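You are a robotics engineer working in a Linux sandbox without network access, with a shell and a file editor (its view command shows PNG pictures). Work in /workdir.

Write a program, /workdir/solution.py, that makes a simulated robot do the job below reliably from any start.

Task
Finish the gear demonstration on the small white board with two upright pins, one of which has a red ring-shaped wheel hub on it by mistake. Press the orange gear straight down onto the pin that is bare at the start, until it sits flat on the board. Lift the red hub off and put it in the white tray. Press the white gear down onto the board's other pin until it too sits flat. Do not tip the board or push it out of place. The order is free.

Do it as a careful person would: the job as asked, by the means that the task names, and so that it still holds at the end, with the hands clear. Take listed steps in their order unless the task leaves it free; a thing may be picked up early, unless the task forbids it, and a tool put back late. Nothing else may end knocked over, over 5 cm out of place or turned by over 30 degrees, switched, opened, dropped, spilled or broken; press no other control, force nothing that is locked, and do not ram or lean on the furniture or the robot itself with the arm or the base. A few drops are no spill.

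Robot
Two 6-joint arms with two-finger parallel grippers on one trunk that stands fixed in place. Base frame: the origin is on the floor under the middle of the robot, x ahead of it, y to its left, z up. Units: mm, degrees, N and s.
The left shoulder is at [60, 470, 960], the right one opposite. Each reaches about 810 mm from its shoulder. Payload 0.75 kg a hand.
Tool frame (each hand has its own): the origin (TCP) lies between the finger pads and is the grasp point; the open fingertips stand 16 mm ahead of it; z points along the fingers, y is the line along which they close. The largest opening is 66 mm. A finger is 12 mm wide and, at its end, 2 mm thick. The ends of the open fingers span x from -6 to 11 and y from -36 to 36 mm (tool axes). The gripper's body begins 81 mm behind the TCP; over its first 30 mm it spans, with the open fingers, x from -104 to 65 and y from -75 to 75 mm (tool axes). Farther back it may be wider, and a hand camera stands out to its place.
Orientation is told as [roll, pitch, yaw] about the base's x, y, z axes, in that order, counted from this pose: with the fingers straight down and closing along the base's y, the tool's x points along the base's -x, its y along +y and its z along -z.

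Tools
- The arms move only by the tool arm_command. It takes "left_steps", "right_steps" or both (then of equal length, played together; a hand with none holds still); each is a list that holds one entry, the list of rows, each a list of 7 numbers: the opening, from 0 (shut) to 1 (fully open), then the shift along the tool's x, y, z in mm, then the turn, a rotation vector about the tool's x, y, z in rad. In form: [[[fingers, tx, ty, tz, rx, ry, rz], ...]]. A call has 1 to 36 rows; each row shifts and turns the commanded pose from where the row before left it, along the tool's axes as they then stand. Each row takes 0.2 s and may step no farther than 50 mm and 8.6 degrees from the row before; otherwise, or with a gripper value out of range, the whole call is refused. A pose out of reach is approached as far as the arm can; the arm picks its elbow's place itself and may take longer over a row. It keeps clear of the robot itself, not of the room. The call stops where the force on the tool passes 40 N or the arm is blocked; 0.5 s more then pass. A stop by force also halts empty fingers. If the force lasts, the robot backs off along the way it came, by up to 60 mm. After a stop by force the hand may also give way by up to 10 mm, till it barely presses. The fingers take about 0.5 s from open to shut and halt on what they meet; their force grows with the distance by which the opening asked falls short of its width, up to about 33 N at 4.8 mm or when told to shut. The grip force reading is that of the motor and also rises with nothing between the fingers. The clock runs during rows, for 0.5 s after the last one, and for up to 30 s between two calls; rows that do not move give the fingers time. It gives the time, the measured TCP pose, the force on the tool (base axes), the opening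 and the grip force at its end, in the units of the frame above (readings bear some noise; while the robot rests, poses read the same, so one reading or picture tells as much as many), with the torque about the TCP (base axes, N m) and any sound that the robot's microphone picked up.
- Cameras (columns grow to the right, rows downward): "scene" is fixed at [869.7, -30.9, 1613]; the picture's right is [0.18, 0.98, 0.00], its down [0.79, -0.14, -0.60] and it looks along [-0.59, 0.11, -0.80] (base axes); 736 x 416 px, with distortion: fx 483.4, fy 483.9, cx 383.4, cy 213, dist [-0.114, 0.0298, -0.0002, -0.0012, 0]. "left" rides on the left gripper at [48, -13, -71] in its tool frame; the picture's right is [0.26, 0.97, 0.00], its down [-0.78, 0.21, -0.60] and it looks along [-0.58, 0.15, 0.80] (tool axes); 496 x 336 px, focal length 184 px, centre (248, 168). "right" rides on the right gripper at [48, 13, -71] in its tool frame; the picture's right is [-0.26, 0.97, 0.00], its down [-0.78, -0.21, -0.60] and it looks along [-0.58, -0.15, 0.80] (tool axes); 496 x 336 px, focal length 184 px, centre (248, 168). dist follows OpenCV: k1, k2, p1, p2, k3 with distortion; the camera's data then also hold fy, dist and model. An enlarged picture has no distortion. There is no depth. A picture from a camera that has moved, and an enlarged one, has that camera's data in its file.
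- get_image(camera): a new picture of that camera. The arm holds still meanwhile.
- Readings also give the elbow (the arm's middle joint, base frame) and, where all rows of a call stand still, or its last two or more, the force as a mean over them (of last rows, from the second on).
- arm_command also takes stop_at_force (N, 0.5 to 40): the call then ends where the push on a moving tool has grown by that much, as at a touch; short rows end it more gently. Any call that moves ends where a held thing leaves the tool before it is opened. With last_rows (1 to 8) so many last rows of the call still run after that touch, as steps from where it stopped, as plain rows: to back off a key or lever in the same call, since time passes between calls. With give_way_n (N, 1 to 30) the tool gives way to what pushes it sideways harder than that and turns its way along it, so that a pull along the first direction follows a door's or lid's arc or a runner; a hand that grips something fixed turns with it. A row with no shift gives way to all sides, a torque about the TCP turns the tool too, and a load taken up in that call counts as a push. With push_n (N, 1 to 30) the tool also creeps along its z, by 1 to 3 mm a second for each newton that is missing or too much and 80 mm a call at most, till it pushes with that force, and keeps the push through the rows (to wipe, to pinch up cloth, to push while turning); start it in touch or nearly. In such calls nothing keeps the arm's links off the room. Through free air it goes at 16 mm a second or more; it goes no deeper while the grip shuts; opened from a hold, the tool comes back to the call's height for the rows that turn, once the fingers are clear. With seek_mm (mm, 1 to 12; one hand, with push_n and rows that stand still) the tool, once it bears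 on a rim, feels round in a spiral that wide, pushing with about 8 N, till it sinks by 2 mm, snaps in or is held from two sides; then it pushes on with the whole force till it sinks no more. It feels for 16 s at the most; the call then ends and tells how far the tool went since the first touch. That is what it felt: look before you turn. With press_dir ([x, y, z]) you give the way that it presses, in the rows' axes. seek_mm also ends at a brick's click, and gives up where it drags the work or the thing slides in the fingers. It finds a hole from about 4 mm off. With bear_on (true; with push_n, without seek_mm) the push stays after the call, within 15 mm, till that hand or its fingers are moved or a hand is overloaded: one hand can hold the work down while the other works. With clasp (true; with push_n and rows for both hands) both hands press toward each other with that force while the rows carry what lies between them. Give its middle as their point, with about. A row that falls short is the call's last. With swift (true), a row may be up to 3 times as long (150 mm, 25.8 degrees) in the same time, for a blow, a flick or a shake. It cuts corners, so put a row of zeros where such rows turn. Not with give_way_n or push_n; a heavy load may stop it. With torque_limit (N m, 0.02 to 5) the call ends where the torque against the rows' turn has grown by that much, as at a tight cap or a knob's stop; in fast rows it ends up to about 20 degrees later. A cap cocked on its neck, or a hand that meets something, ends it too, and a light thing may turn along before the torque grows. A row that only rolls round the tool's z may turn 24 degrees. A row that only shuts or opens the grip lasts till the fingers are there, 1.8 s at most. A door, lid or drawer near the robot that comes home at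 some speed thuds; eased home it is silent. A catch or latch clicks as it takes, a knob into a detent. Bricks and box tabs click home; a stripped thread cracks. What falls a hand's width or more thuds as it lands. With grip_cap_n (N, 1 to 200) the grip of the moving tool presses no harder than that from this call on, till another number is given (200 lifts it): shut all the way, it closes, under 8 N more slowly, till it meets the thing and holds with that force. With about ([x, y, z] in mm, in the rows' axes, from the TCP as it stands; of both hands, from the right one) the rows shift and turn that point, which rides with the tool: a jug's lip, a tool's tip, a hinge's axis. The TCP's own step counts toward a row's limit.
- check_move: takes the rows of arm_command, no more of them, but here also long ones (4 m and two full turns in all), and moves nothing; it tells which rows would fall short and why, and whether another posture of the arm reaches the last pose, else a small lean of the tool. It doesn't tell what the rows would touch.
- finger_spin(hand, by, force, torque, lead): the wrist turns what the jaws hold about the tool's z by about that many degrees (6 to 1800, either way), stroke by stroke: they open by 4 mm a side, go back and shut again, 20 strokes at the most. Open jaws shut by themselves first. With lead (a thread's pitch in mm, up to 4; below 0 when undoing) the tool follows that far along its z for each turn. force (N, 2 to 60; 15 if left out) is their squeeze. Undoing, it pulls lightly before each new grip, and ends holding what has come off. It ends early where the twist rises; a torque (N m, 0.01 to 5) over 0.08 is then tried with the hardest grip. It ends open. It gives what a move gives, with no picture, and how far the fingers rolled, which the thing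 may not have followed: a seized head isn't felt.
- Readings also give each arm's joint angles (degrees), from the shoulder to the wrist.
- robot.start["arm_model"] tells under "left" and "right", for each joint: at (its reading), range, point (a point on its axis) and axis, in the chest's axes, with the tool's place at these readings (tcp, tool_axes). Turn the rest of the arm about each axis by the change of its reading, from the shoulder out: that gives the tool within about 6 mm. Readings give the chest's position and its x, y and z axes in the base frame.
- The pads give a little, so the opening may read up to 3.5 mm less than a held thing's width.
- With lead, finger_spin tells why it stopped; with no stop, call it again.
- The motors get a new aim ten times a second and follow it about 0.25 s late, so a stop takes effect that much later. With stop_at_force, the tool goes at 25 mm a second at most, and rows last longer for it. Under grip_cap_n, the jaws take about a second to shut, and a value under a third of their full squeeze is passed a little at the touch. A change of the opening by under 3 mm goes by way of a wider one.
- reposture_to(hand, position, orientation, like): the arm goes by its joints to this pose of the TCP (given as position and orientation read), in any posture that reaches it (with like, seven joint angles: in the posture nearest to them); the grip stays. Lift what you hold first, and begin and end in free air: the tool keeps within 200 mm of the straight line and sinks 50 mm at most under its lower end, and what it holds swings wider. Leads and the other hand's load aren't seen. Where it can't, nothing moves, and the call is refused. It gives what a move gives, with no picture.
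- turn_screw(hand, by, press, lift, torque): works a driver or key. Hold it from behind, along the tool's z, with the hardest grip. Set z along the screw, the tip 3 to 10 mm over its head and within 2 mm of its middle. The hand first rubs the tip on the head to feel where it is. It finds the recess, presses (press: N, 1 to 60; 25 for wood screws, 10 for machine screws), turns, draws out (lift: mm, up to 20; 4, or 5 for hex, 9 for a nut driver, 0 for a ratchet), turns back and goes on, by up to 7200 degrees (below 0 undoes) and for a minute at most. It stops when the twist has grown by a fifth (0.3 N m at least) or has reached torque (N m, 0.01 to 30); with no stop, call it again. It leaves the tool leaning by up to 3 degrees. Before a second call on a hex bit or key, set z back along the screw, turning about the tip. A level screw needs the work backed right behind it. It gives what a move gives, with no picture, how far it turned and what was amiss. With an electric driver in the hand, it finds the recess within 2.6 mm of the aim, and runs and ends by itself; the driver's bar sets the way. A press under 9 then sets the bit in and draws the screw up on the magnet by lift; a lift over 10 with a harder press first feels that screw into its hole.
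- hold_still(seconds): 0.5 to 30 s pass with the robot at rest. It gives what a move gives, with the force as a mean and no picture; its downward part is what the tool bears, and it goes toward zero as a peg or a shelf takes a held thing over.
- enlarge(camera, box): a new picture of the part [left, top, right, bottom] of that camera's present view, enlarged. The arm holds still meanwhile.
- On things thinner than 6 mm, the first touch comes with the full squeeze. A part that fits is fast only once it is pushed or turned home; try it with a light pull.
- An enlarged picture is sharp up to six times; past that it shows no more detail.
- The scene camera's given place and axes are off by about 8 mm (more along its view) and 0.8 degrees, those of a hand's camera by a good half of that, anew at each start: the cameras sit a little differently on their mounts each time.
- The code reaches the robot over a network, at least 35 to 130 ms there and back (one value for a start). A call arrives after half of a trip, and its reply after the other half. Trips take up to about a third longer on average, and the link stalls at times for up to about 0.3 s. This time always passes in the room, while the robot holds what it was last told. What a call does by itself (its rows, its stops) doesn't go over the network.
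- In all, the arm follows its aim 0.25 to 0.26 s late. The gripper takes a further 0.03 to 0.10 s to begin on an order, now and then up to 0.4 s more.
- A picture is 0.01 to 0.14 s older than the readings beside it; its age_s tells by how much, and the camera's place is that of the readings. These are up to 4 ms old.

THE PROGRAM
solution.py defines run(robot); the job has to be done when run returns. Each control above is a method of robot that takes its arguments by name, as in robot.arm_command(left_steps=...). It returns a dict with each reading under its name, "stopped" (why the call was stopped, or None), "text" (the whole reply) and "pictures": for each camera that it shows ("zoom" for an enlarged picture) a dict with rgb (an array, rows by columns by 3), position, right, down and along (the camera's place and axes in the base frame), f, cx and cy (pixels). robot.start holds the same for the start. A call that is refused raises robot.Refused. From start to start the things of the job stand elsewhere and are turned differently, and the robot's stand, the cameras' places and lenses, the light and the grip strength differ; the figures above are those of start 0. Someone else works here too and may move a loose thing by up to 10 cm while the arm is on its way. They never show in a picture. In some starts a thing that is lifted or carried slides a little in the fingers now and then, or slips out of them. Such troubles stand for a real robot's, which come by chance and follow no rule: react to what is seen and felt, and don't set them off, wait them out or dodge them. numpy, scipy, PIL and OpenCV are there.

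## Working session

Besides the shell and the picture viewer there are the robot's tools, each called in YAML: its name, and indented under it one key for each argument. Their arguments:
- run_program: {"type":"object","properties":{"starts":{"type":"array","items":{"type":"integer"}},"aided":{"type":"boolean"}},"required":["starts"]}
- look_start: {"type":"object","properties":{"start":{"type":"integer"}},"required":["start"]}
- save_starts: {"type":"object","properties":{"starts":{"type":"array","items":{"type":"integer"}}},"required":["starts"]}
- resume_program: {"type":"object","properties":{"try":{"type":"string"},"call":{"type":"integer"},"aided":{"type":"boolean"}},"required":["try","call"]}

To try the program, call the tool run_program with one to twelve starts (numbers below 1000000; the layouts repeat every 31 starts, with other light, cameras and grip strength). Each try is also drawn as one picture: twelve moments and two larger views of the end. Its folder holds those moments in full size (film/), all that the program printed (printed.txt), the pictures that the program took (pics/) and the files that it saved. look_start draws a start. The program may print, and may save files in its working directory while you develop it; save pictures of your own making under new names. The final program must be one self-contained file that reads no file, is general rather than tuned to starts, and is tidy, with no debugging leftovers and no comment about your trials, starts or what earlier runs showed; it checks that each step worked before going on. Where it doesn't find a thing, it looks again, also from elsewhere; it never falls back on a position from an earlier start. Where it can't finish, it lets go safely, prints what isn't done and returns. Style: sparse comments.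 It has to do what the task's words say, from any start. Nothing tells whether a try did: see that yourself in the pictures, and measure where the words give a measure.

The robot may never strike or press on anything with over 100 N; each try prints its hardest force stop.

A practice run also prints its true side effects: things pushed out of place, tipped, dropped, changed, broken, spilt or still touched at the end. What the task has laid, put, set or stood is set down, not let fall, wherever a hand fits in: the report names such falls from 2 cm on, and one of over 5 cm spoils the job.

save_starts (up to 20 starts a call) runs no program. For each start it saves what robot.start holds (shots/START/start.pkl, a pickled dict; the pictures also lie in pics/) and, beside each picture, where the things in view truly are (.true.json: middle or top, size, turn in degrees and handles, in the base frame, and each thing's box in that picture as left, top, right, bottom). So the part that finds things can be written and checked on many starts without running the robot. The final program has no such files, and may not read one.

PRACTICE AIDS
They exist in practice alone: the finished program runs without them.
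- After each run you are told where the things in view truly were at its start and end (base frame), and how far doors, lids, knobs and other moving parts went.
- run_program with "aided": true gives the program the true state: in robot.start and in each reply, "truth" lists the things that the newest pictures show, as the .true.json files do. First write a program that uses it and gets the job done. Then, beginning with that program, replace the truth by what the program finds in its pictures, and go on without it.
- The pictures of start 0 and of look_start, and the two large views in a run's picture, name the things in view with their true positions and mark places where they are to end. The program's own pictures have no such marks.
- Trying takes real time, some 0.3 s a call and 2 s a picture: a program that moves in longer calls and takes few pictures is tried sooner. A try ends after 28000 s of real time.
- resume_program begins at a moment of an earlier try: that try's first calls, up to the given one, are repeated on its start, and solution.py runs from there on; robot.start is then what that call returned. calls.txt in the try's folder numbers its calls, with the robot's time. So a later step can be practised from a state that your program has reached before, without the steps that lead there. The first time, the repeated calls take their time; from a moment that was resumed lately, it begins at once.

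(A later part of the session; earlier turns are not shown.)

View /workdir/out/a.png

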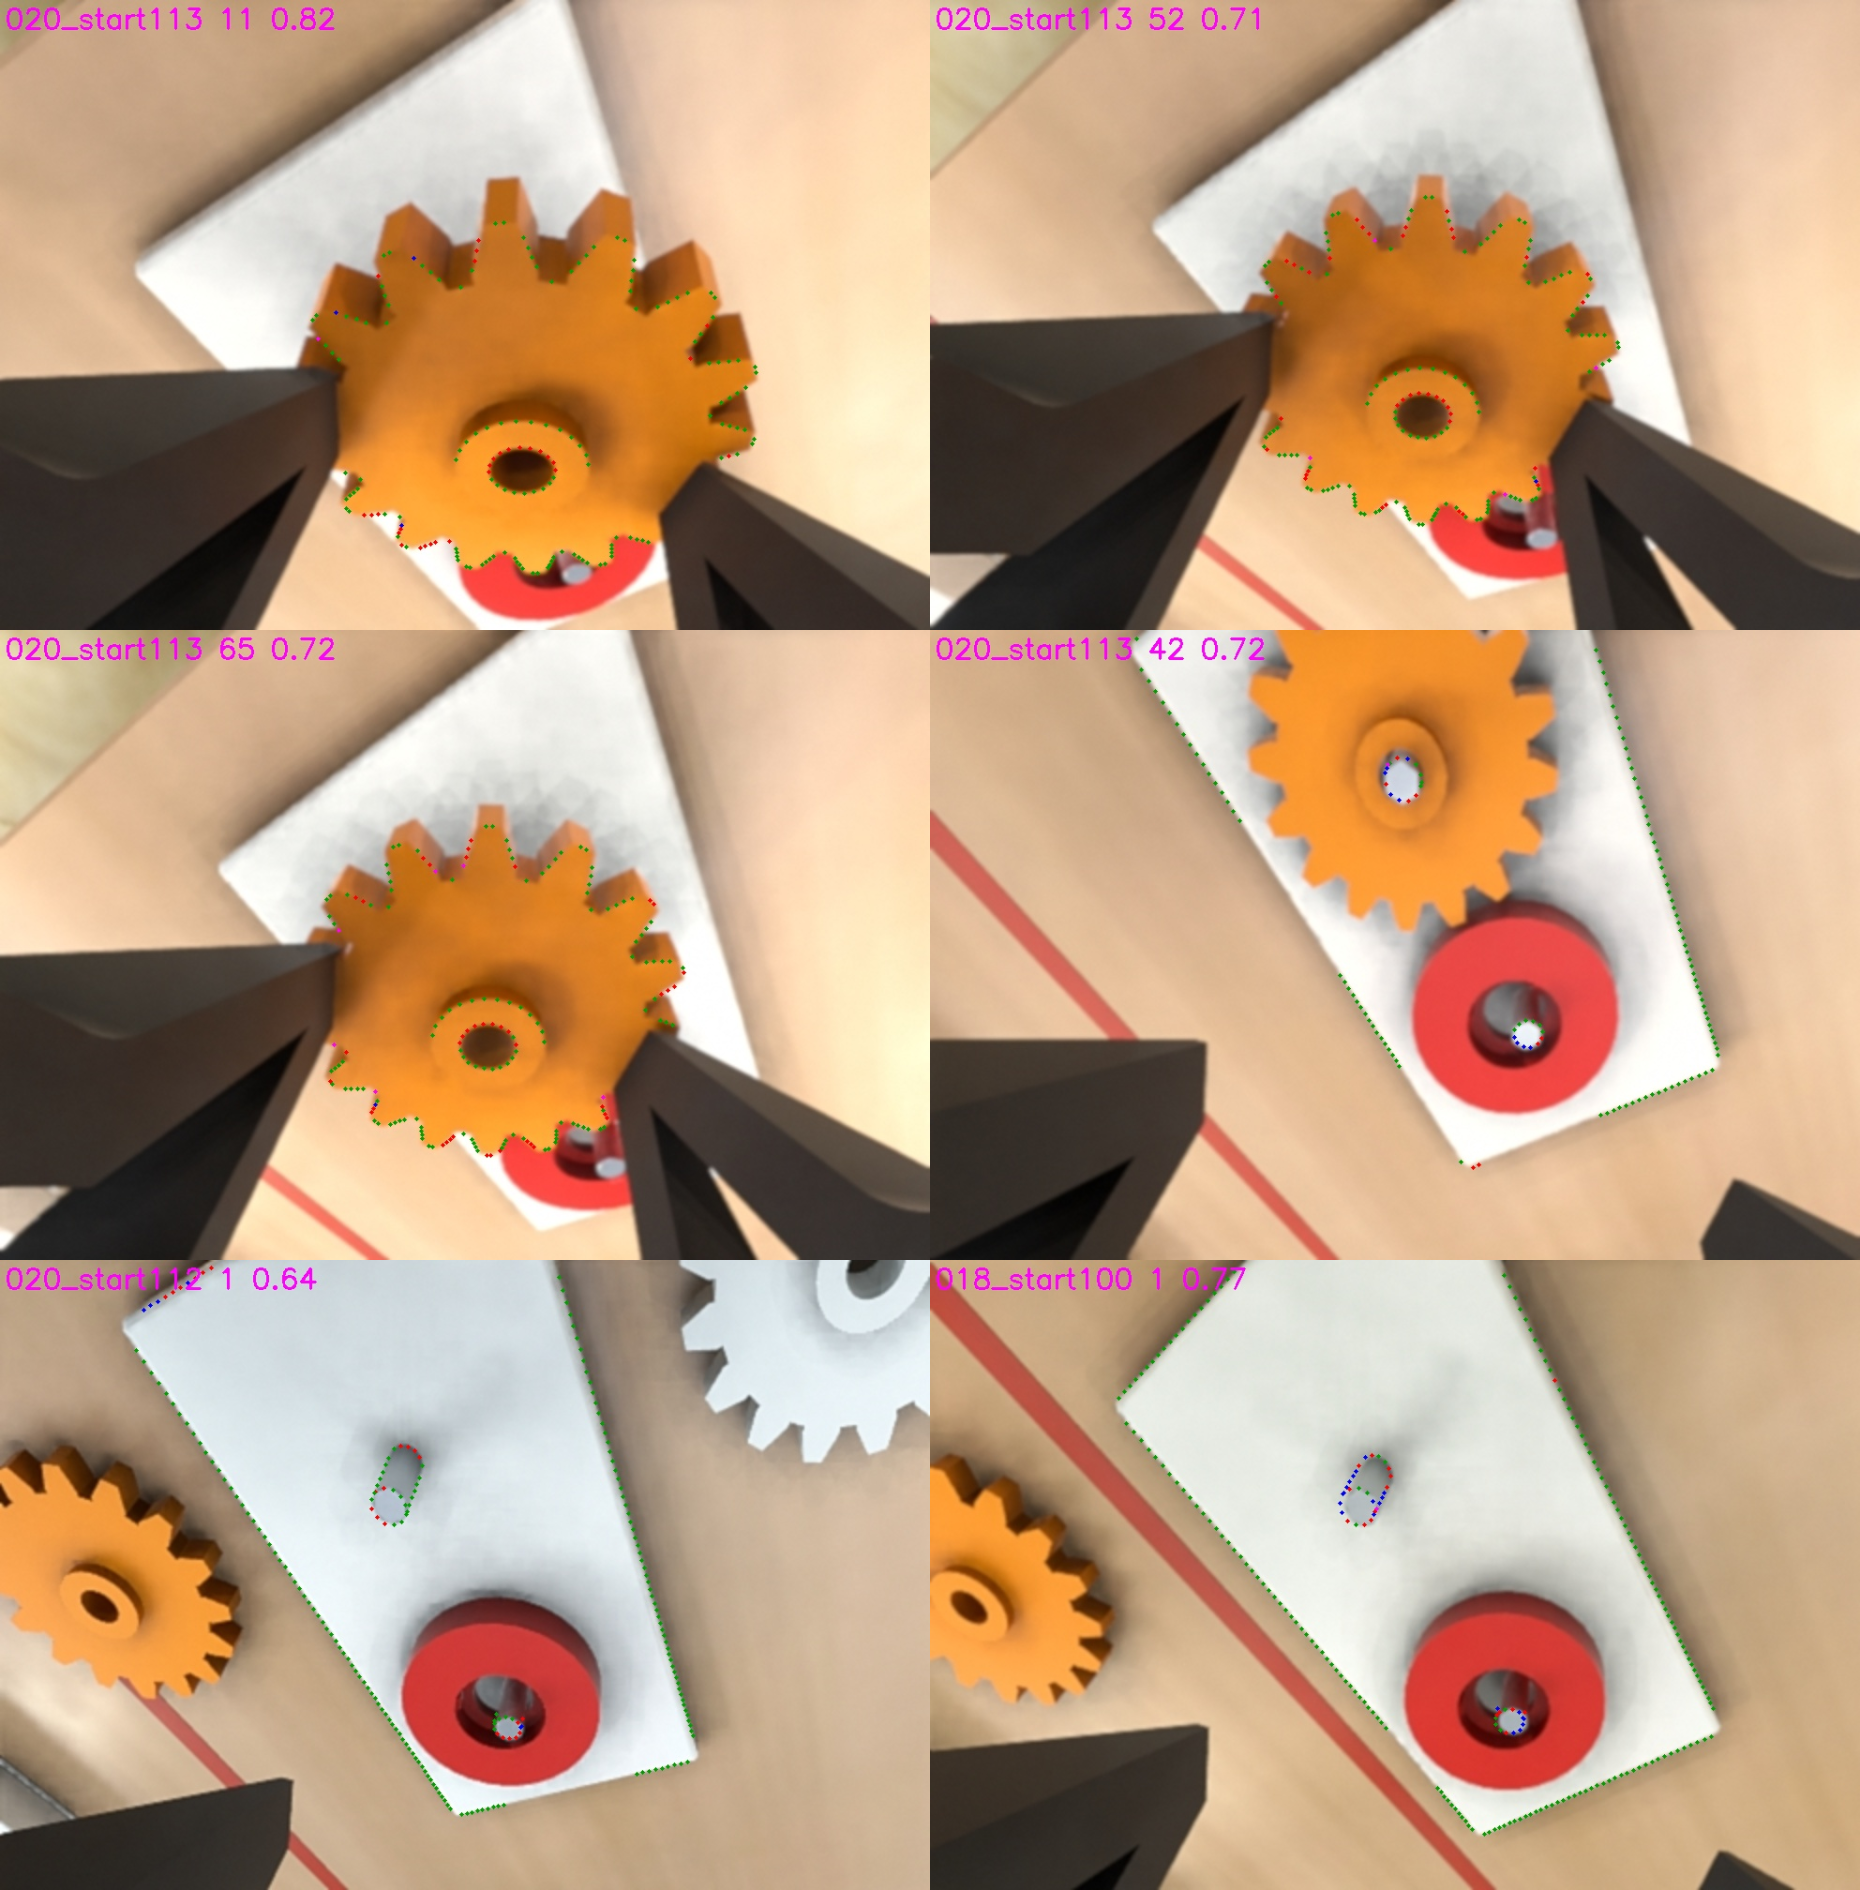

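```bash
cd /workdir && ls && cat build.sh && wc -l src/*.py && cat src/a_vision.py
```

```text
__pycache__
build.sh
dev
out
pics
runs
shots
solution.py
src
src_v1
src_v2
src_v3
start0
#!/bin/bash
# usage: build.sh [dev files...]
cd /workdir; cat src/*.py "$@" > solution.py; python -m py_compile solution.py && wc -l solution.py
  486 src/a_vision.py
  162 src/b_arm.py
   71 src/c_eye.py
  566 src/d_job.py
 1285 total
"""Finish the gear demonstration: red hub into the tray, both gears onto their pins.

The arm's readings are some millimetres and degrees off, so every grasp and fit is
steered by the hand camera, by fitting the known outlines of the parts to its pictures.
Lengths are in mm, angles in degrees unless they go through numpy.
"""
from contextlib import suppress
from copy import copy

import cv2
import numpy as np
from scipy.spatial.transform import Rotation

UP = np.array([0.0, 0.0, 1.0])
TABLE_Z = 900.0

TEETH = 16
GEAR_ROOT, GEAR_TIP, GEAR_HEIGHT = 24.8, 31.1, 9.0
BOSS_RADIUS, BOSS_HEIGHT, BORE_RADIUS = 9.0, 13.0, 4.5
HUB_RADIUS, HUB_HOLE, HUB_HEIGHT = 26.0, 12.0, 11.0
BOARD_HALF, BOARD_HEIGHT, EDGE_ROUND = (70.0, 40.0), 8.0, 1.0
PIN_X, PIN_RADIUS, PIN_TOP = (-30.0, 28.0), 3.5, 26.0
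TRAY_HALF, TRAY_HEIGHT, TRAY_FLOOR = (85.0, 60.0), 22.0, 3.0
TIP_CORNER = np.array([8.5, 0.0, 16.0])


class Failure(Exception):
    """A step could not be done."""


# ---------------------------------------------------------------- geometry

def turn(axis, degrees):
    return Rotation.from_euler(axis, degrees, degrees=True).as_matrix()


def from_rotvec(vector):
    return Rotation.from_rotvec(vector).as_matrix()


def to_rotvec(matrix):
    return Rotation.from_matrix(matrix).as_rotvec()


def rotation_onto(a, b):
    axis = np.cross(a, b)
    return from_rotvec(axis * np.arctan2(np.linalg.norm(axis), a @ b) / max(np.linalg.norm(axis), 1e-9))


def wrap(angle, period=360.0):
    return (angle + period / 2) % period - period / 2


def heading(vector):
    return float(np.degrees(np.arctan2(vector[1], vector[0])))


def gap(a, b):
    """Horizontal distance."""
    return float(np.hypot(a[0] - b[0], a[1] - b[1]))


class Pose:
    def __init__(self, t=(0, 0, 0), R=np.eye(3)):
        self.t = np.array(t, float)
        self.R = np.array(R, float)

    @classmethod
    def flat(cls, x, y, z=TABLE_Z, yaw=0.0):
        return cls((x, y, z), turn("z", yaw))

    def __matmul__(self, other):
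        if isinstance(other, Pose):
            return Pose(self.R @ other.t + self.t, self.R @ other.R)
        return np.asarray(other, float) @ self.R.T + self.t

    def inverse(self):
        return Pose(-self.R.T @ self.t, self.R.T)

    def shifted(self, shift):
        return Pose(self.t + shift, self.R)

    def spun(self, degrees):
        return Pose(self.t, self.R @ turn("z", degrees))

    @property
    def yaw(self):
        return heading(self.R[:, 0])

    @property
    def tilt(self):
        return float(np.degrees(np.arccos(np.clip(self.R[2, 2], -1, 1))))


# ---------------------------------------------------------------- outlines
# An outline is an array of rows (point, tangent) in the part's own frame, whose origin
# is the middle of its underside. It depends on the eye's place in that frame.

def line(a, b, count, margin=0.1):
    a, b = np.array(a, float), np.array(b, float)
    share = np.linspace(margin, 1 - margin, count)[:, None] if count > 1 else np.array([[0.5]])
    return np.hstack([a + (b - a) * share, np.tile((b - a) / np.linalg.norm(b - a), (count, 1))])


def arc(centre, radius, count, middle=0.0, span=360.0):
    angle = np.radians(middle + span * ((np.arange(count) + 0.5) / count - 0.5))
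    c, s, zero = np.cos(angle), np.sin(angle), np.zeros(count)
    return np.hstack([np.array(centre) + radius * np.c_[c, s, zero], np.c_[-s, c, zero]])


def corners(half, z):
    return np.array([[-1, -1, 0], [1, -1, 0], [1, 1, 0], [-1, 1, 0]]) * [*half, 0] + z * UP


def tooth_rim():
    root, tip = np.array([GEAR_ROOT, 3.9, GEAR_HEIGHT]), np.array([GEAR_TIP, 1.7, GEAR_HEIGHT])
    mirror = np.array([1, -1, 1])
    tooth = np.vstack([line(root * mirror, tip * mirror, 4, 0.25), line(tip * mirror, tip, 2, 0.38),
                       line(tip, root, 4, 0.25),
                       line(root, turn("z", 360 / TEETH) @ (root * mirror), 1)])
    return np.vstack([(tooth.reshape(-1, 3) @ turn("z", k * 360 / TEETH).T).reshape(-1, 6)
                      for k in range(TEETH)])


TOOTH_RIM = tooth_rim()


def gear_outline(eye):
    return np.vstack([TOOTH_RIM, arc(BOSS_HEIGHT * UP, BORE_RADIUS, 20),
                      arc(BOSS_HEIGHT * UP, BOSS_RADIUS, 14, heading(eye), 170)])


def hub_outline(eye):
    return np.vstack([arc(HUB_HEIGHT * UP, HUB_RADIUS, 72), arc(HUB_HEIGHT * UP, HUB_HOLE, 28),
                      arc(0 * UP, HUB_RADIUS, 20, heading(eye), 100)])


def pin_outline(eye, x=0.0):
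    foot, top = np.array([x, 0, BOARD_HEIGHT]), np.array([x, 0, PIN_TOP])
    facing = heading(eye - foot)
    side = turn("z", facing) @ [0, PIN_RADIUS, 0]
    return np.vstack([arc(top, PIN_RADIUS, 12), arc(foot, PIN_RADIUS, 6, facing, 150)]
                     + [line(foot + s * side, top + s * side, 6) for s in (-1, 1)])


def box_outline(eye, half, height, rounding):
    """The silhouette of a box with rounded edges."""
    core = corners(np.subtract(half, rounding), height - rounding)
    sides = []
    for k in range(4):
        a, b = core[k], core[(k + 1) % 4]
        along = (b - a) / np.linalg.norm(b - a)
        drop = (height - 2 * rounding) * UP * ((eye - a) @ np.cross(along, UP) > rounding)
        outward = np.cross(along, eye - a + drop)
        shift = rounding * outward / np.linalg.norm(outward) - drop
        sides.append(line(a + shift, b + shift, int(half[k % 2]), 0.02))
    return np.vstack(sides)


def board_outline(eye):
    return np.vstack([box_outline(eye, BOARD_HALF, BOARD_HEIGHT, EDGE_ROUND)]
                     + [pin_outline(eye, x) for x in PIN_X])


def tray_outline(eye):
    return box_outline(eye, TRAY_HALF, TRAY_HEIGHT, EDGE_ROUND)


def finger_corners(width, length):
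    """For each finger, in the tool's frame: the corners of the wedge that its end makes."""
    for s in (-1, 1):
        near = TIP_CORNER + [0, s * (width - 0.5) / 2, 0]
        far, outer = near - [9.9, 0, 0], near + [0, s * 1.5, 0]
        yield np.array([near, far, outer, far + length * np.array([-0.37, s * 0.1, -1]),
                        outer + length * np.array([0.19, s * 0.48, -1])])


def finger_outline(width):
    return np.vstack([edge for near, far, outer, far_root, outer_root in finger_corners(width, 19)
                      for edge in (line(near, far, 14), line(far, far_root, 14), line(outer, outer_root, 14, 0.15))])


# ---------------------------------------------------------------- pictures

def ramp(value, low, high):
    return np.clip((value - low) / (high - low), 0, 1)


def picture_pose(picture):
    axes = np.column_stack([picture["right"], picture["down"], picture["along"]])
    return Pose(picture["position"], Rotation.from_matrix(axes).as_matrix())


class View:
    """A picture with its camera. room: each pixel's distance from the dark robot."""

    def __init__(self, picture, camera=None, robot_side=None, fingers=()):
        self.rgb = np.asarray(picture["rgb"]).astype(np.float32)
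        self.camera = camera or picture_pose(picture)
        self.focal = np.array([picture["f"], picture.get("fy", picture["f"])], float)
        self.centre = np.array([picture["cx"], picture["cy"]], float) - 0.5
        self.dist = picture.get("dist")
        self.size = np.array(self.rgb.shape[1::-1])
        smooth = cv2.GaussianBlur(self.rgb, (0, 0), 0.8)
        top = smooth.max(2)
        dark = (top < 0.42 * np.percentile(top, 85)) & (top - smooth.min(2) < 28)
        if robot_side is not None:
            rays = (np.indices(self.size).T - self.centre) / self.focal
            dark &= rays @ robot_side[:2] + robot_side[2] > 0
        dark = cv2.morphologyEx(dark.astype(np.uint8), cv2.MORPH_OPEN, np.ones((3, 3), np.uint8))
        _, labels, stats, _ = cv2.connectedComponentsWithStats(dark)
        free = 1 - dark * (stats[labels, cv2.CC_STAT_AREA] > 2500)
        for finger in fingers:
            cv2.fillConvexPoly(free, cv2.convexHull(self.project(finger).round().astype(np.int32)), 0)
        free[[0, -1]] = free[:, [0, -1]] = 0
        self.room = cv2.distanceTransform(free, cv2.DIST_L2, 3)

    def by_warmth(self):
        """A copy in which white against wood makes a strong edge and a shadow a weak one."""
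        view = copy(self)
        red, green, blue = np.moveaxis(np.log(self.rgb + 10), 2, 0)
        view.rgb = np.dstack([200 * (red - blue), 80 * green])
        return view

    def project(self, points):
        local = (points - self.camera.t) @ self.camera.R
        xy = local[..., :2] / np.maximum(local[..., 2:], 1e-3)
        xy = np.clip(xy, -50, 50)
        if self.dist is not None:
            k1, k2, p1, p2, k3 = self.dist
            x, y = xy[..., 0], xy[..., 1]
            r2 = np.minimum(x * x + y * y, 1.5)
            gain = 1 + r2 * (k1 + r2 * (k2 + r2 * k3))
            xy = np.stack([x * gain + 2 * p1 * x * y + p2 * (r2 + 2 * x * x),
                           y * gain + p1 * (r2 + 2 * y * y) + 2 * p2 * x * y], -1)
        return xy * self.focal + self.centre

    def scale(self, point):
        """Pixels per mm at a point."""
        return self.focal[0] / max((point - self.camera.t) @ self.camera.R[:, 2], 20.0)

    def sample(self, pixels, image=None, mode=cv2.INTER_LINEAR):
        grid = np.atleast_2d(pixels.astype(np.float32))
        grid = grid[None] if grid.ndim == 2 else grid
        values = cv2.remap(self.rgb if image is None else image, grid[..., 0], grid[..., 1], mode)
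        return values[0] if pixels.ndim == 2 else values

    def outline(self, shape, pose, covers=(), margin=2.0):
        """Points, pixels and image normals of the part of an outline that can be seen."""
        rows = shape(pose.inverse() @ self.camera.t)
        points = pose @ rows[:, :3]
        pixels = self.project(points)
        along = self.project(points + 0.1 * rows[:, 3:] @ pose.R.T) - pixels
        along /= np.linalg.norm(along, axis=1, keepdims=True) + 1e-9
        seen = self.sample(pixels, self.room) > margin
        for cover in covers:
            seen &= ~behind(self.camera.t, points, *cover)
        return points[seen], pixels[seen], along[seen, ::-1] * [1, -1]


def behind(eye, points, pose, radius, height):
    """Which points a disc-shaped part hides from the eye."""
    back = pose.inverse()
    eye, points = back @ eye, back @ points
    hidden = np.zeros(len(points), bool)
    for z in np.linspace(0, height, 4):
        share = (z - eye[2]) / (points[:, 2] - eye[2] - 1e-9)
        cross = eye[:2] + share[:, None] * (points[:, :2] - eye[:2])
        hidden |= (share > 0) & (share < 1.001) & (np.linalg.norm(cross, axis=1) < radius)
    return hidden


class Plan:
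    """A view redrawn from above at one height, sorted into the colours of the parts."""
    STEP = 3.0

    def __init__(self, view, middle, half, z, covers=()):
        self.view, self.z = view, z
        self.xs = np.arange(-half[0], half[0] + 1, self.STEP) + middle[0]
        self.ys = np.arange(-half[1], half[1] + 1, self.STEP) + middle[1]
        x, y = np.meshgrid(self.xs, self.ys, indexing="ij")
        self.xy = np.dstack([x, y])
        points = np.dstack([x, y, np.full_like(x, z)])
        pixels = view.project(points)
        self.seen = (view.sample(pixels, view.room) > 1.5).astype(np.float32)
        for cover in covers:
            self.seen *= ~behind(view.camera.t, points.reshape(-1, 3), *cover).reshape(x.shape)
        r, g, b = np.moveaxis(view.sample(pixels) + 4, 2, 0)
        warmth, hue = np.log(r / b), (g - b) / np.maximum(r - b, 1)
        wooden = (self.seen > 0) & (warmth > 0.16) & (warmth < 0.75) & (r > 90)
        if wooden.sum() < 50:
            wooden = np.ones_like(wooden)
        wooden &= r >= np.percentile(r[wooden], 35)
        warmth -= np.median(warmth[wooden])
        light = g / np.median(g[wooden])
        glow = r / np.median(r[wooden])
        self.shade = np.log(g)
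        strong = ramp(warmth * np.sqrt(glow), 0.22, 0.45) * ramp(glow, 0.25, 0.4) * self.seen
        self.colour = {
            "white": ramp(-warmth, 0.08, 0.2) * ramp(light, 0.45, 0.7) * self.seen,
            "orange": strong * ramp(hue, 0.22, 0.34) * ramp(-hue, -0.8, -0.7),
            "red": strong * ramp(-hue, -0.28, -0.18)}

    def mean(self, image, mask, least):
        """Mean of an image under a sliding mask; it tends to a third where too little is seen."""
        mask = (mask / mask.sum()).astype(np.float32)
        total, seen = (cv2.filter2D(a.astype(np.float32), -1, mask, borderType=cv2.BORDER_CONSTANT)
                       for a in (image, self.seen))
        return (total + np.maximum(least - seen, 0) / 3) / np.maximum(seen, least)

    def stencil(self, reach, yaw=0.0):
        steps = np.arange(-int(reach / self.STEP), int(reach / self.STEP) + 1) * self.STEP
        x, y = np.meshgrid(steps, steps, indexing="ij")
        c, s = np.cos(np.radians(yaw)), np.sin(np.radians(yaw))
        return c * x + s * y, c * y - s * x

    def round_score(self, name):
        radius = np.hypot(*self.stencil(44))
        image = self.colour["red" if name == "hub" else name]
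        body, ring = ((15, 24), (31, 38)) if name == "hub" else ((7, 26), (36, 43))
        inside, outside = (self.mean(image, (radius >= a) & (radius <= b), 0.6) for a, b in (body, ring))
        return inside - (1.0 if name == "white" else 1.5) * outside

    def tooth_score(self):
        """Finds the white gear on a white ground as well, by the rhythm of its teeth."""
        x, y = self.stencil(GEAR_TIP + 2)
        radius, phase = np.hypot(x, y), TEETH * np.arctan2(y, x)
        band = (radius > GEAR_ROOT) & (radius < GEAR_TIP + 1)
        detail = (self.shade - cv2.blur(self.shade, (5, 5))).clip(-0.15, 0.15) * cv2.erode(self.seen, np.ones((5, 5)))
        beat = np.hypot(*(cv2.filter2D(detail, -1, wave(phase) * band / band.sum()) for wave in (np.sin, np.cos)))
        return 22 * beat * self.mean(self.colour["white"], radius < GEAR_ROOT, 0.6)

    def box_score(self, name, yaw):
        half = BOARD_HALF if name == "board" else TRAY_HALF
        x, y = self.stencil(np.hypot(*half) + 22, yaw)
        edge = np.maximum(abs(x) - half[0], abs(y) - half[1])
        white = self.colour["white"]
        slack = 4 if name == "board" else 8
        filled = np.maximum(white, self.colour["red"] + self.colour["orange"]).clip(0, 1)
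        return (0.5 * self.mean(filled, edge < 0, 0.5) + 0.5 * self.mean(white, (edge < 0) & (edge > -10), 0.5)
                - self.mean(white, (edge > slack) & (edge < slack + 10), 0.5))

    def candidates(self, name, count=5):
        """The likeliest places of a part, best first, as (score, x, y, yaw)."""
        if name in ("board", "tray"):
            yaws = np.arange(-90, 90, 10.0)
            scores = np.array([self.box_score(name, yaw) for yaw in yaws])
            score, yaw = scores.max(0), yaws[scores.argmax(0)]
        else:
            score = self.tooth_score() if name == "teeth" else self.round_score(name)
            yaw = np.zeros_like(score)
        found = []
        for _ in range(count):
            at = np.unravel_index(score.argmax(), score.shape)
            distance = np.linalg.norm(self.xy - self.xy[at], axis=2)
            peak = (distance < 12) & (score > score[at] - 0.03)
            found.append((float(score[at]), *self.xy[peak].mean(0), float(yaw[at])))
            score = np.where(distance < 40, -1, score)
        return found


# ---------------------------------------------------------------- fitting

class Fit:
    """quality: the share of the outline that lies on edges; spread: how far off the place may be."""

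    def __init__(self, pose, quality=0.0, spread=np.inf, contrast=0.0):
        self.pose, self.quality, self.spread, self.contrast = pose, quality, spread, contrast

    def __lt__(self, other):
        return self.quality * self.contrast < other.quality * other.contrast


def find_edges(view, pixels, normals, reach):
    """Offset along each normal of the likeliest edge, its strength, and whether it runs the right way."""
    steps = np.arange(-reach - 1, reach + 1.01, 0.5)
    rays = pixels[:, None] + steps[None, :, None] * normals[:, None]
    sideways = (normals[:, ::-1] * [1, -1])[:, None]
    strips = [view.sample(rays + k * sideways, mode=cv2.INTER_CUBIC) for k in (-1, 0, 1)]
    profile = sum(strips) / 3
    slope = np.linalg.norm(profile[:, 2:] - profile[:, :-2], axis=2)
    slope *= view.sample(rays[:, 1:-1], view.room) > 2
    left, mid, right, steps = slope[:, :-2], slope[:, 1:-1], slope[:, 2:], steps[2:-2]
    peaks = mid * (mid >= left) * (mid >= right) * (left > 0) * (right > 0)
    best = (np.sqrt(peaks) * np.exp(-0.7 * (steps / reach) ** 2)).argmax(1)
    at = np.arange(len(pixels)), best
    fine = 0.25 * (right[at] - left[at]) / np.maximum(2 * mid[at] - left[at] - right[at], 1e-6)
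    slant = np.linalg.norm((strips[2] - strips[0])[:, 2:-2][at], axis=1) / 2
    return steps[best] + np.clip(fine, -0.5, 0.5), peaks[at], slant < 0.55 * peaks[at]


def refine(view, shape, pose, prior, slack, reach, covers=()):
    """Fit an outline to the edges within reach. slack: likely (xy, z, tilt, yaw) distance from the prior."""
    stiffness = np.diag(1 / np.r_[slack[0], slack[0], slack[1], np.radians([slack[2], *slack[2:]])] ** 2)
    for reach in [*(reach * 0.7 ** np.arange(np.log(0.4 / reach) / np.log(0.7))), 0.4]:
        width = max(1.5, reach * view.scale(pose.t))
        points, pixels, normals = view.outline(shape, pose, covers, 3.5)
        if len(points) < 12:
            return Fit(pose)
        misses, strengths, aligned = find_edges(view, pixels, normals, width)
        pull = np.stack([((view.project(points + 0.05 * axis) - pixels) * normals).sum(1) / 0.05
                         for axis in np.eye(3)], 1)
        rows = np.hstack([pull, np.cross(points - pose.t, pull)])
        drift = np.r_[pose.t - prior.t, to_rotvec(pose.R @ prior.R.T)]
        step = np.zeros(6)
        for round_ in range(6):
            scale = width * max(0.7 - 0.15 * round_, 0.25)
            weight = ramp(strengths, 2, 10) / (1 + ((misses - rows @ step) / scale) ** 2) ** 2
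            normal = (rows.T * weight) @ rows + stiffness
            step = np.linalg.solve(normal, (rows.T * weight) @ misses - stiffness @ drift)
        pose = Pose(pose.t + step[:3], from_rotvec(step[3:]) @ pose.R)
    good = aligned & (strengths > max(3, 0.1 * np.percentile(strengths, 75)))
    good &= abs(misses - rows @ step) < max(0.6, 0.4 * width)
    sideways = pull @ pose.R[:, :2]
    weakest = (sideways[good] ** 2).sum(0) / ((sideways ** 2).sum(0) + 1e-9)
    spread = np.sqrt(np.diag(np.linalg.inv(normal))[:2].max())
    return Fit(pose, (good.mean() + weakest.min()) / 2, spread, (good * np.sqrt(strengths)).mean())


def best_matches(view, shape, poses, radius, grain=0.7, covers=(), count=6):
    """Slide each pose across the picture; the places where its outline lies best on edges."""
    scale = view.scale(poses[0].t)
    pace = max(1.0, grain * scale)
    smooth = cv2.GaussianBlur(view.rgb, (0, 0), pace)
    gx, gy = (cv2.Sobel(smooth, cv2.CV_32F, dx, 1 - dx) * pace / 8 for dx in (1, 0))
    energy = (gx * gx + gy * gy).sum(2)
    weight = (view.room > 2 * pace + 1) / ((energy + 1e-6) * (1 + 3.0 / np.sqrt(energy + 1e-6)))
    field = np.dstack([(gx * gx - gy * gy).sum(2) * weight, 2 * (gx * gy).sum(2) * weight]).astype(np.float32)
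    steps = np.arange(-np.ceil(radius * scale / pace), np.ceil(radius * scale / pace) + 1) * pace
    shifts = np.stack(np.meshgrid(steps, steps), -1).reshape(-1, 2).astype(np.float32)
    found = []
    for pose in poses:
        _, pixels, normals = view.outline(shape, pose, covers, -1)
        pixels, normals = pixels[::2].astype(np.float32), normals[::2].astype(np.float32)
        if len(pixels) < 8:
            continue
        doubled = np.c_[normals[:, 0] ** 2 - normals[:, 1] ** 2, 2 * normals[:, 0] * normals[:, 1]]
        score = view.sample(shifts[:, None] + pixels, field).reshape(len(shifts), -1) @ doubled.ravel()
        best = score.argmax()
        shift = view.camera.R[:, :2] @ shifts[best] / view.scale(pose.t)
        found.append((score[best] / len(pixels), pose.shifted(shift)))
    return [pose for _, pose in sorted(found, key=lambda item: -item[0])[:count]]


def variants(view, guess, spins, depth, tilt, tilt_step):
    """Poses around a guess: spun, nearer or farther along the line of sight, and tilted."""
    ray = guess.t - view.camera.t
    steps = np.arange(-(tilt // tilt_step), tilt // tilt_step + 1) * tilt_step
    tilts = [from_rotvec(np.radians([x, y, 0])) for x in steps for y in steps if np.hypot(x, y) <= 1.1 * tilt]
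    return [Pose(guess.t + ray * share, lean @ guess.R).spun(spin) for spin in spins for lean in tilts
            for share in np.linspace(-depth, depth, 2 * int(depth / 0.04) + 1)]


def match(view, name, guess, covers=(), doubt=(30.0, 3.0, 2.0), astray=False):
    """The pose of a part near a guess, searching ever wider. doubt: in place, height and tilt."""
    shape, spins, radius, grain = KINDS[name]
    view = view.by_warmth() if name == "board" else view
    slack = (*doubt, 30.0)
    best = max(refine(view, shape, guess, guess, slack, reach, covers) for reach in (grain, 3 * grain))
    searches = [(1.0 if name == "board" else SURE, slack, (0, 0, 4.0)),
                (SURE, slack, (0.04 * (1 + (doubt[1] > 5)), 2 * doubt[2], 4.0))]
    if astray:
        searches.append((LIKELY, (30.0, 15.0, 30.0, 30.0), (0.08, 35.0, 7.0)))
    for enough, wider, spans in searches:
        if best.quality > enough:
            break
        slack = wider
        for start in best_matches(view, shape, variants(view, guess, spins, *spans), radius, grain, covers):
            best = max(best, refine(view, shape, start, guess, slack, 3 * grain, covers))
    return max(best, refine(view, shape, best.pose, guess, slack, 6 * grain, covers))


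def has_colour(view, name, pose):
    """Tell the two gears apart."""
    if name not in ("orange", "white"):
        return True
    pixels = view.project(pose @ arc(GEAR_HEIGHT * UP, 18, 24)[:, :3])
    red, _, blue = view.sample(pixels)[view.sample(pixels, view.room) > 1].T
    return 2 * ((red > 1.7 * blue) == (name == "orange")).sum() > len(red)


SURE, LIKELY = 0.8, 0.66
GEAR = (gear_outline, np.arange(-3, 3) * 60 / TEETH, 14.0, 0.7)
KINDS = {"orange": GEAR, "white": GEAR, "hub": (hub_outline, [0], 14.0, 0.7),
         "board": (board_outline, np.arange(-12, 13, 3), 25.0, 1.5),
         "tray": (tray_outline, np.arange(-12, 13, 3), 25.0, 2.0)}
```

```bash
cd /workdir && cat src/b_arm.py src/c_eye.py
```

```text
# ---------------------------------------------------------------- arm

FINGERS_DOWN = np.diag([-1.0, 1.0, -1.0])
JOINTS = [0, 1, 3, 4, 5, 6]
DEAD_BAND = np.radians([0.15, 1.3, 0.5, 0.17, 0.25, 0.2])
SAG = np.radians([0.0, -1.7, -0.7, 0.0, 0.0, 0.0])
RUN_UP = np.radians([0.9, 0.8, 1.4, 1.3, -1.5, 1.3])
EASY_REACH, LONGEST_REACH = 578.0, 597.0
FULL_OPENING = 66.0


def attitude(azimuth, lean):
    """Fingers down but leaning out toward the azimuth, closing horizontally."""
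    return turn("z", azimuth) @ turn("y", -lean) @ FINGERS_DOWN


def between(a, b, pace, swing=6.0):
    spin = to_rotvec(a.R.T @ b.R)
    count = int(max(np.linalg.norm(b.t - a.t) / pace, np.degrees(np.linalg.norm(spin)) / swing)) + 1
    return [Pose(a.t + (b.t - a.t) * k / count, a.R @ from_rotvec(spin * k / count))
            for k in range(1, count + 1)]


class Arm:
    """Moves one arm, allowing for the sag and the friction of each joint."""

    def __init__(self, robot, side):
        self.robot, self.side = robot, side
        model = robot.start["arm_model"][side]
        chest = Pose(robot.start["chest position"], np.transpose(robot.start["chest axes"]))
        self.zero = np.radians(model["at"])[JOINTS]
        self.limits = np.radians(model["range"])[JOINTS]
        self.points = chest @ np.array(model["point"])[JOINTS]
        axes = np.array(model["axis"])[JOINTS] @ chest.R.T
        self.axes = axes / np.linalg.norm(axes, axis=1, keepdims=True)
        self.home = chest @ Pose(model["tcp"], Rotation.from_matrix(np.transpose(model["tool_axes"])).as_matrix())
        self.shoulder, self.wrist = self.points[1], self.home.inverse() @ self.points[4]
        self.level, self.rise = np.eye(3), 0.0
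        self.joints = self.zero
        self.take(robot.start)
        self.opening = FULL_OPENING
        self.drift, self.play, self.gain = np.zeros(6), np.zeros(6), 0.0
        self.command = self.aim(self.joints, self.play)

    def take(self, reply):
        side = self.side
        self.read = Pose(reply[side + "_position"], turn("xyz", reply[side + "_orientation"]) @ FINGERS_DOWN)
        self.width, self.force = reply[side + "_width"], np.array(reply[side + "_wrist_force"])
        self.joints = self.solve(self.read, np.radians(reply[side + "_joint angles"])[JOINTS])

    @property
    def tool(self):
        """The reading, with its height and tilt corrected by what the camera has seen."""
        return Pose(self.read.t + self.rise * UP, self.read.R @ self.level)

    def as_read(self, tool):
        return Pose(tool.t - self.rise * UP, tool.R @ self.level.T)

    def forward(self, joints):
        moved, axes, points = Pose(), [], []
        for axis, point, angle in zip(self.axes, self.points, joints - self.zero):
            axes.append(moved.R @ axis)
            points.append(moved @ point)
            spin = from_rotvec(axis * angle)
            moved = moved @ Pose(point - spin @ point, spin)
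        pose = moved @ self.home
        return pose, np.hstack([np.cross(axes, pose.t - points), axes]).T

    def solve(self, pose, joints):
        for _ in range(40):
            now, jacobian = self.forward(joints)
            step = np.linalg.lstsq(jacobian, np.r_[pose.t - now.t, to_rotvec(pose.R @ now.R.T)], rcond=None)[0]
            joints = joints + step * min(1.0, 0.25 / (abs(step).max() + 1e-12))
            if abs(step).max() < 1e-5:
                break
        return joints

    def stretch(self, tool):
        return float(np.linalg.norm(self.as_read(tool) @ self.wrist - self.shoulder))

    def azimuth(self, point):
        return heading(np.subtract(point[:2], self.shoulder[:2]))

    def pulled_in(self, tool, reach):
        for _ in range(200):
            if self.stretch(tool) <= reach:
                break
            tool = tool.shifted(-3 * turn("z", self.azimuth(tool.t))[:, 0])
        return tool

    def aim(self, joints, play):
        """The command that brings the joints to these angles; play: the way each last turned."""
        lever = np.ones(6)
        lever[1] = gap(self.forward(joints)[0].t, self.shoulder) / 600
        return self.forward(joints + self.drift + lever * (SAG + play * DEAD_BAND))[0]

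    def send(self, commands):
        rows, self.gain = [], 0.0
        for command in commands:
            for pose in between(self.command, command, 48.0, 8.3):
                step = self.command.inverse() @ pose
                rows.append([self.opening / FULL_OPENING, *step.t.tolist(), *to_rotvec(step.R).tolist()])
                self.command = pose
        for first in range(0, len(rows), 36):
            reply = self.robot.arm_command(**{self.side + "_steps": [rows[first:first + 36]]})
            self.take(reply)
            if reply["stopped"]:
                self.command = self.aim(self.joints, self.play)
                raise Failure(f"the {self.side} arm was stopped: {reply['stopped']}")

    def follow(self, path, free=True):
        """Go through joint positions, one to a row."""
        commands, before = [], self.joints
        for joints in path:
            self.play = np.clip(self.play + (joints - before) / np.radians(0.08), -1, 1)
            commands.append(self.aim(joints, self.play))
            before = joints
        start = self.read
        self.send(commands)
        if free:
            self.gain = 0.7 if np.linalg.norm(self.read.t - start.t) > 5 else 0.45
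            self.learn(path[-1])

    def learn(self, wanted):
        """Allow in later moves for what the joints missed in the last free one."""
        self.drift = self.drift + self.gain * np.clip(wanted - self.joints, -0.02, 0.02)

    def path(self, targets, pace):
        pose, path = self.read, [self.joints]
        for target in targets:
            if self.stretch(target) > LONGEST_REACH:
                raise Failure("a place is out of reach")
            for pose in between(pose, self.as_read(target), pace):
                path.append(self.solve(pose, path[-1]))
            path.append(path[-1])
        return path[1:]

    def move(self, *targets, pace=25.0, free=True):
        """Go through tool poses along straight lines."""
        self.follow(self.path(targets, pace), free)

    def settle(self, *targets):
        """Like move, but every joint arrives turning as in a descent, which makes the arm repeat well."""
        path = self.path(targets, 25.0)[:-1]
        end = path.pop()
        self.follow(path + [end - share * RUN_UP for share in (1, 1, 1, 0.6, 0.35, 0.18, 0.08, 0.03, 0, 0)])

    def lower(self, depth, pace=2.5, aside=(0, 0)):
        """Go down; the soft joints turn any excess into about a newton per mm."""
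        end = self.command.shifted([*aside, -depth])
        self.send([pose.shifted([*(end.t - pose.t)[:2], 0]) for pose in between(self.command, end, pace)] + [end])

    def relax(self):
        """Stay put, but stop pressing."""
        self.play = np.zeros(6)
        self.send([self.aim(self.joints, self.play)])

    def grip(self, opening, rows=4):
        self.opening = opening
        self.send([self.command] * rows)


# ---------------------------------------------------------------- hand and its camera

GRIPPER_SIDE = turn("y", -20) @ [-1, 0, 0]  # the camera sees its own gripper only on this side of itself


def enclose(pixels, size):
    """The smallest useful zoom box around pixels."""
    size = np.array(size, float)
    low, high = np.clip(pixels.min(0), 0, size), np.clip(pixels.max(0), 0, size)
    half = size * np.clip(((high - low) / size).max(), 1 / 6, 1) / 2
    middle = np.clip((low + high) / 2, half, size - half)
    return [int(round(edge)) for edge in (*(middle - half), *(middle + half))]


def ring(pose, radius):
    return pose @ np.vstack([arc(z * UP, radius, 16)[:, :3] for z in (0, BOSS_HEIGHT)])


class Hand(Arm):
    def __init__(self, robot, side):
        super().__init__(robot, side)
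        self.lens = robot.start["pictures"][side]
        self.mount = self.given_mount = self.read.inverse() @ picture_pose(self.lens)
        self.calibrated = self.levelled = False
        self.holding = self.held = self.parked = None

    @property
    def load(self):
        """Where the held part is."""
        return self.tool @ self.held

    def view(self, picture):
        self.read = picture_pose(picture) @ self.given_mount.inverse()
        before, self.joints = self.joints, self.solve(self.read, self.joints)
        self.learn(before)
        fingers = [self.tool @ finger for finger in finger_corners(self.width, 35)]
        return View(picture, self.tool @ self.mount, GRIPPER_SIDE @ self.mount.R, fingers)

    def snapshot(self):
        return self.view(self.robot.get_image(camera=self.side)["pictures"][self.side])

    def zoom(self, points):
        local = (self.tool @ self.mount).inverse() @ points
        pixels = local[:, :2] / np.maximum(local[:, 2:], 10) * self.lens["f"] + [self.lens["cx"], self.lens["cy"]]
        box = enclose(pixels, self.lens["rgb"].shape[1::-1])
        return self.view(self.robot.enlarge(camera=self.side, box=box)["pictures"]["zoom"])

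    def calibrate(self):
        """Find where the camera truly sits, from the outline of the open fingertips."""
        view = self.zoom(ring(self.tool @ Pose(TIP_CORNER - [4, 0, 14]), 42))
        shade = view.rgb.max(2)
        view.rgb = np.dstack([100 * ramp(shade / np.percentile(shade, 75), 0.25, 0.55)] * 3).astype(np.float32)
        view.room[4:-4, 4:-4] = 10
        outline = finger_outline(self.width)
        start = best_matches(view, lambda eye: outline, [self.tool], 12)[0]
        fit = refine(view, lambda eye: outline, start, self.tool, (10, 10, 0.4, 0.4), 6)
        if fit.quality > LIKELY:
            self.mount = fit.pose.inverse() @ view.camera
            self.calibrated = True

    def relevel(self, seen, known):
        """Correct the hand's height and tilt so that a seen part gets those of the known pose."""
        tool = self.tool
        spin = rotation_onto(seen.R[:, 2], known.R[:, 2])
        place = tool.t + spin @ (seen.t - tool.t)
        self.level = self.read.R.T @ spin @ tool.R
        self.rise += known.t[2] - place[2]
        self.levelled = True
        return Pose((*place[:2], known.t[2]), spin @ seen.R)
```

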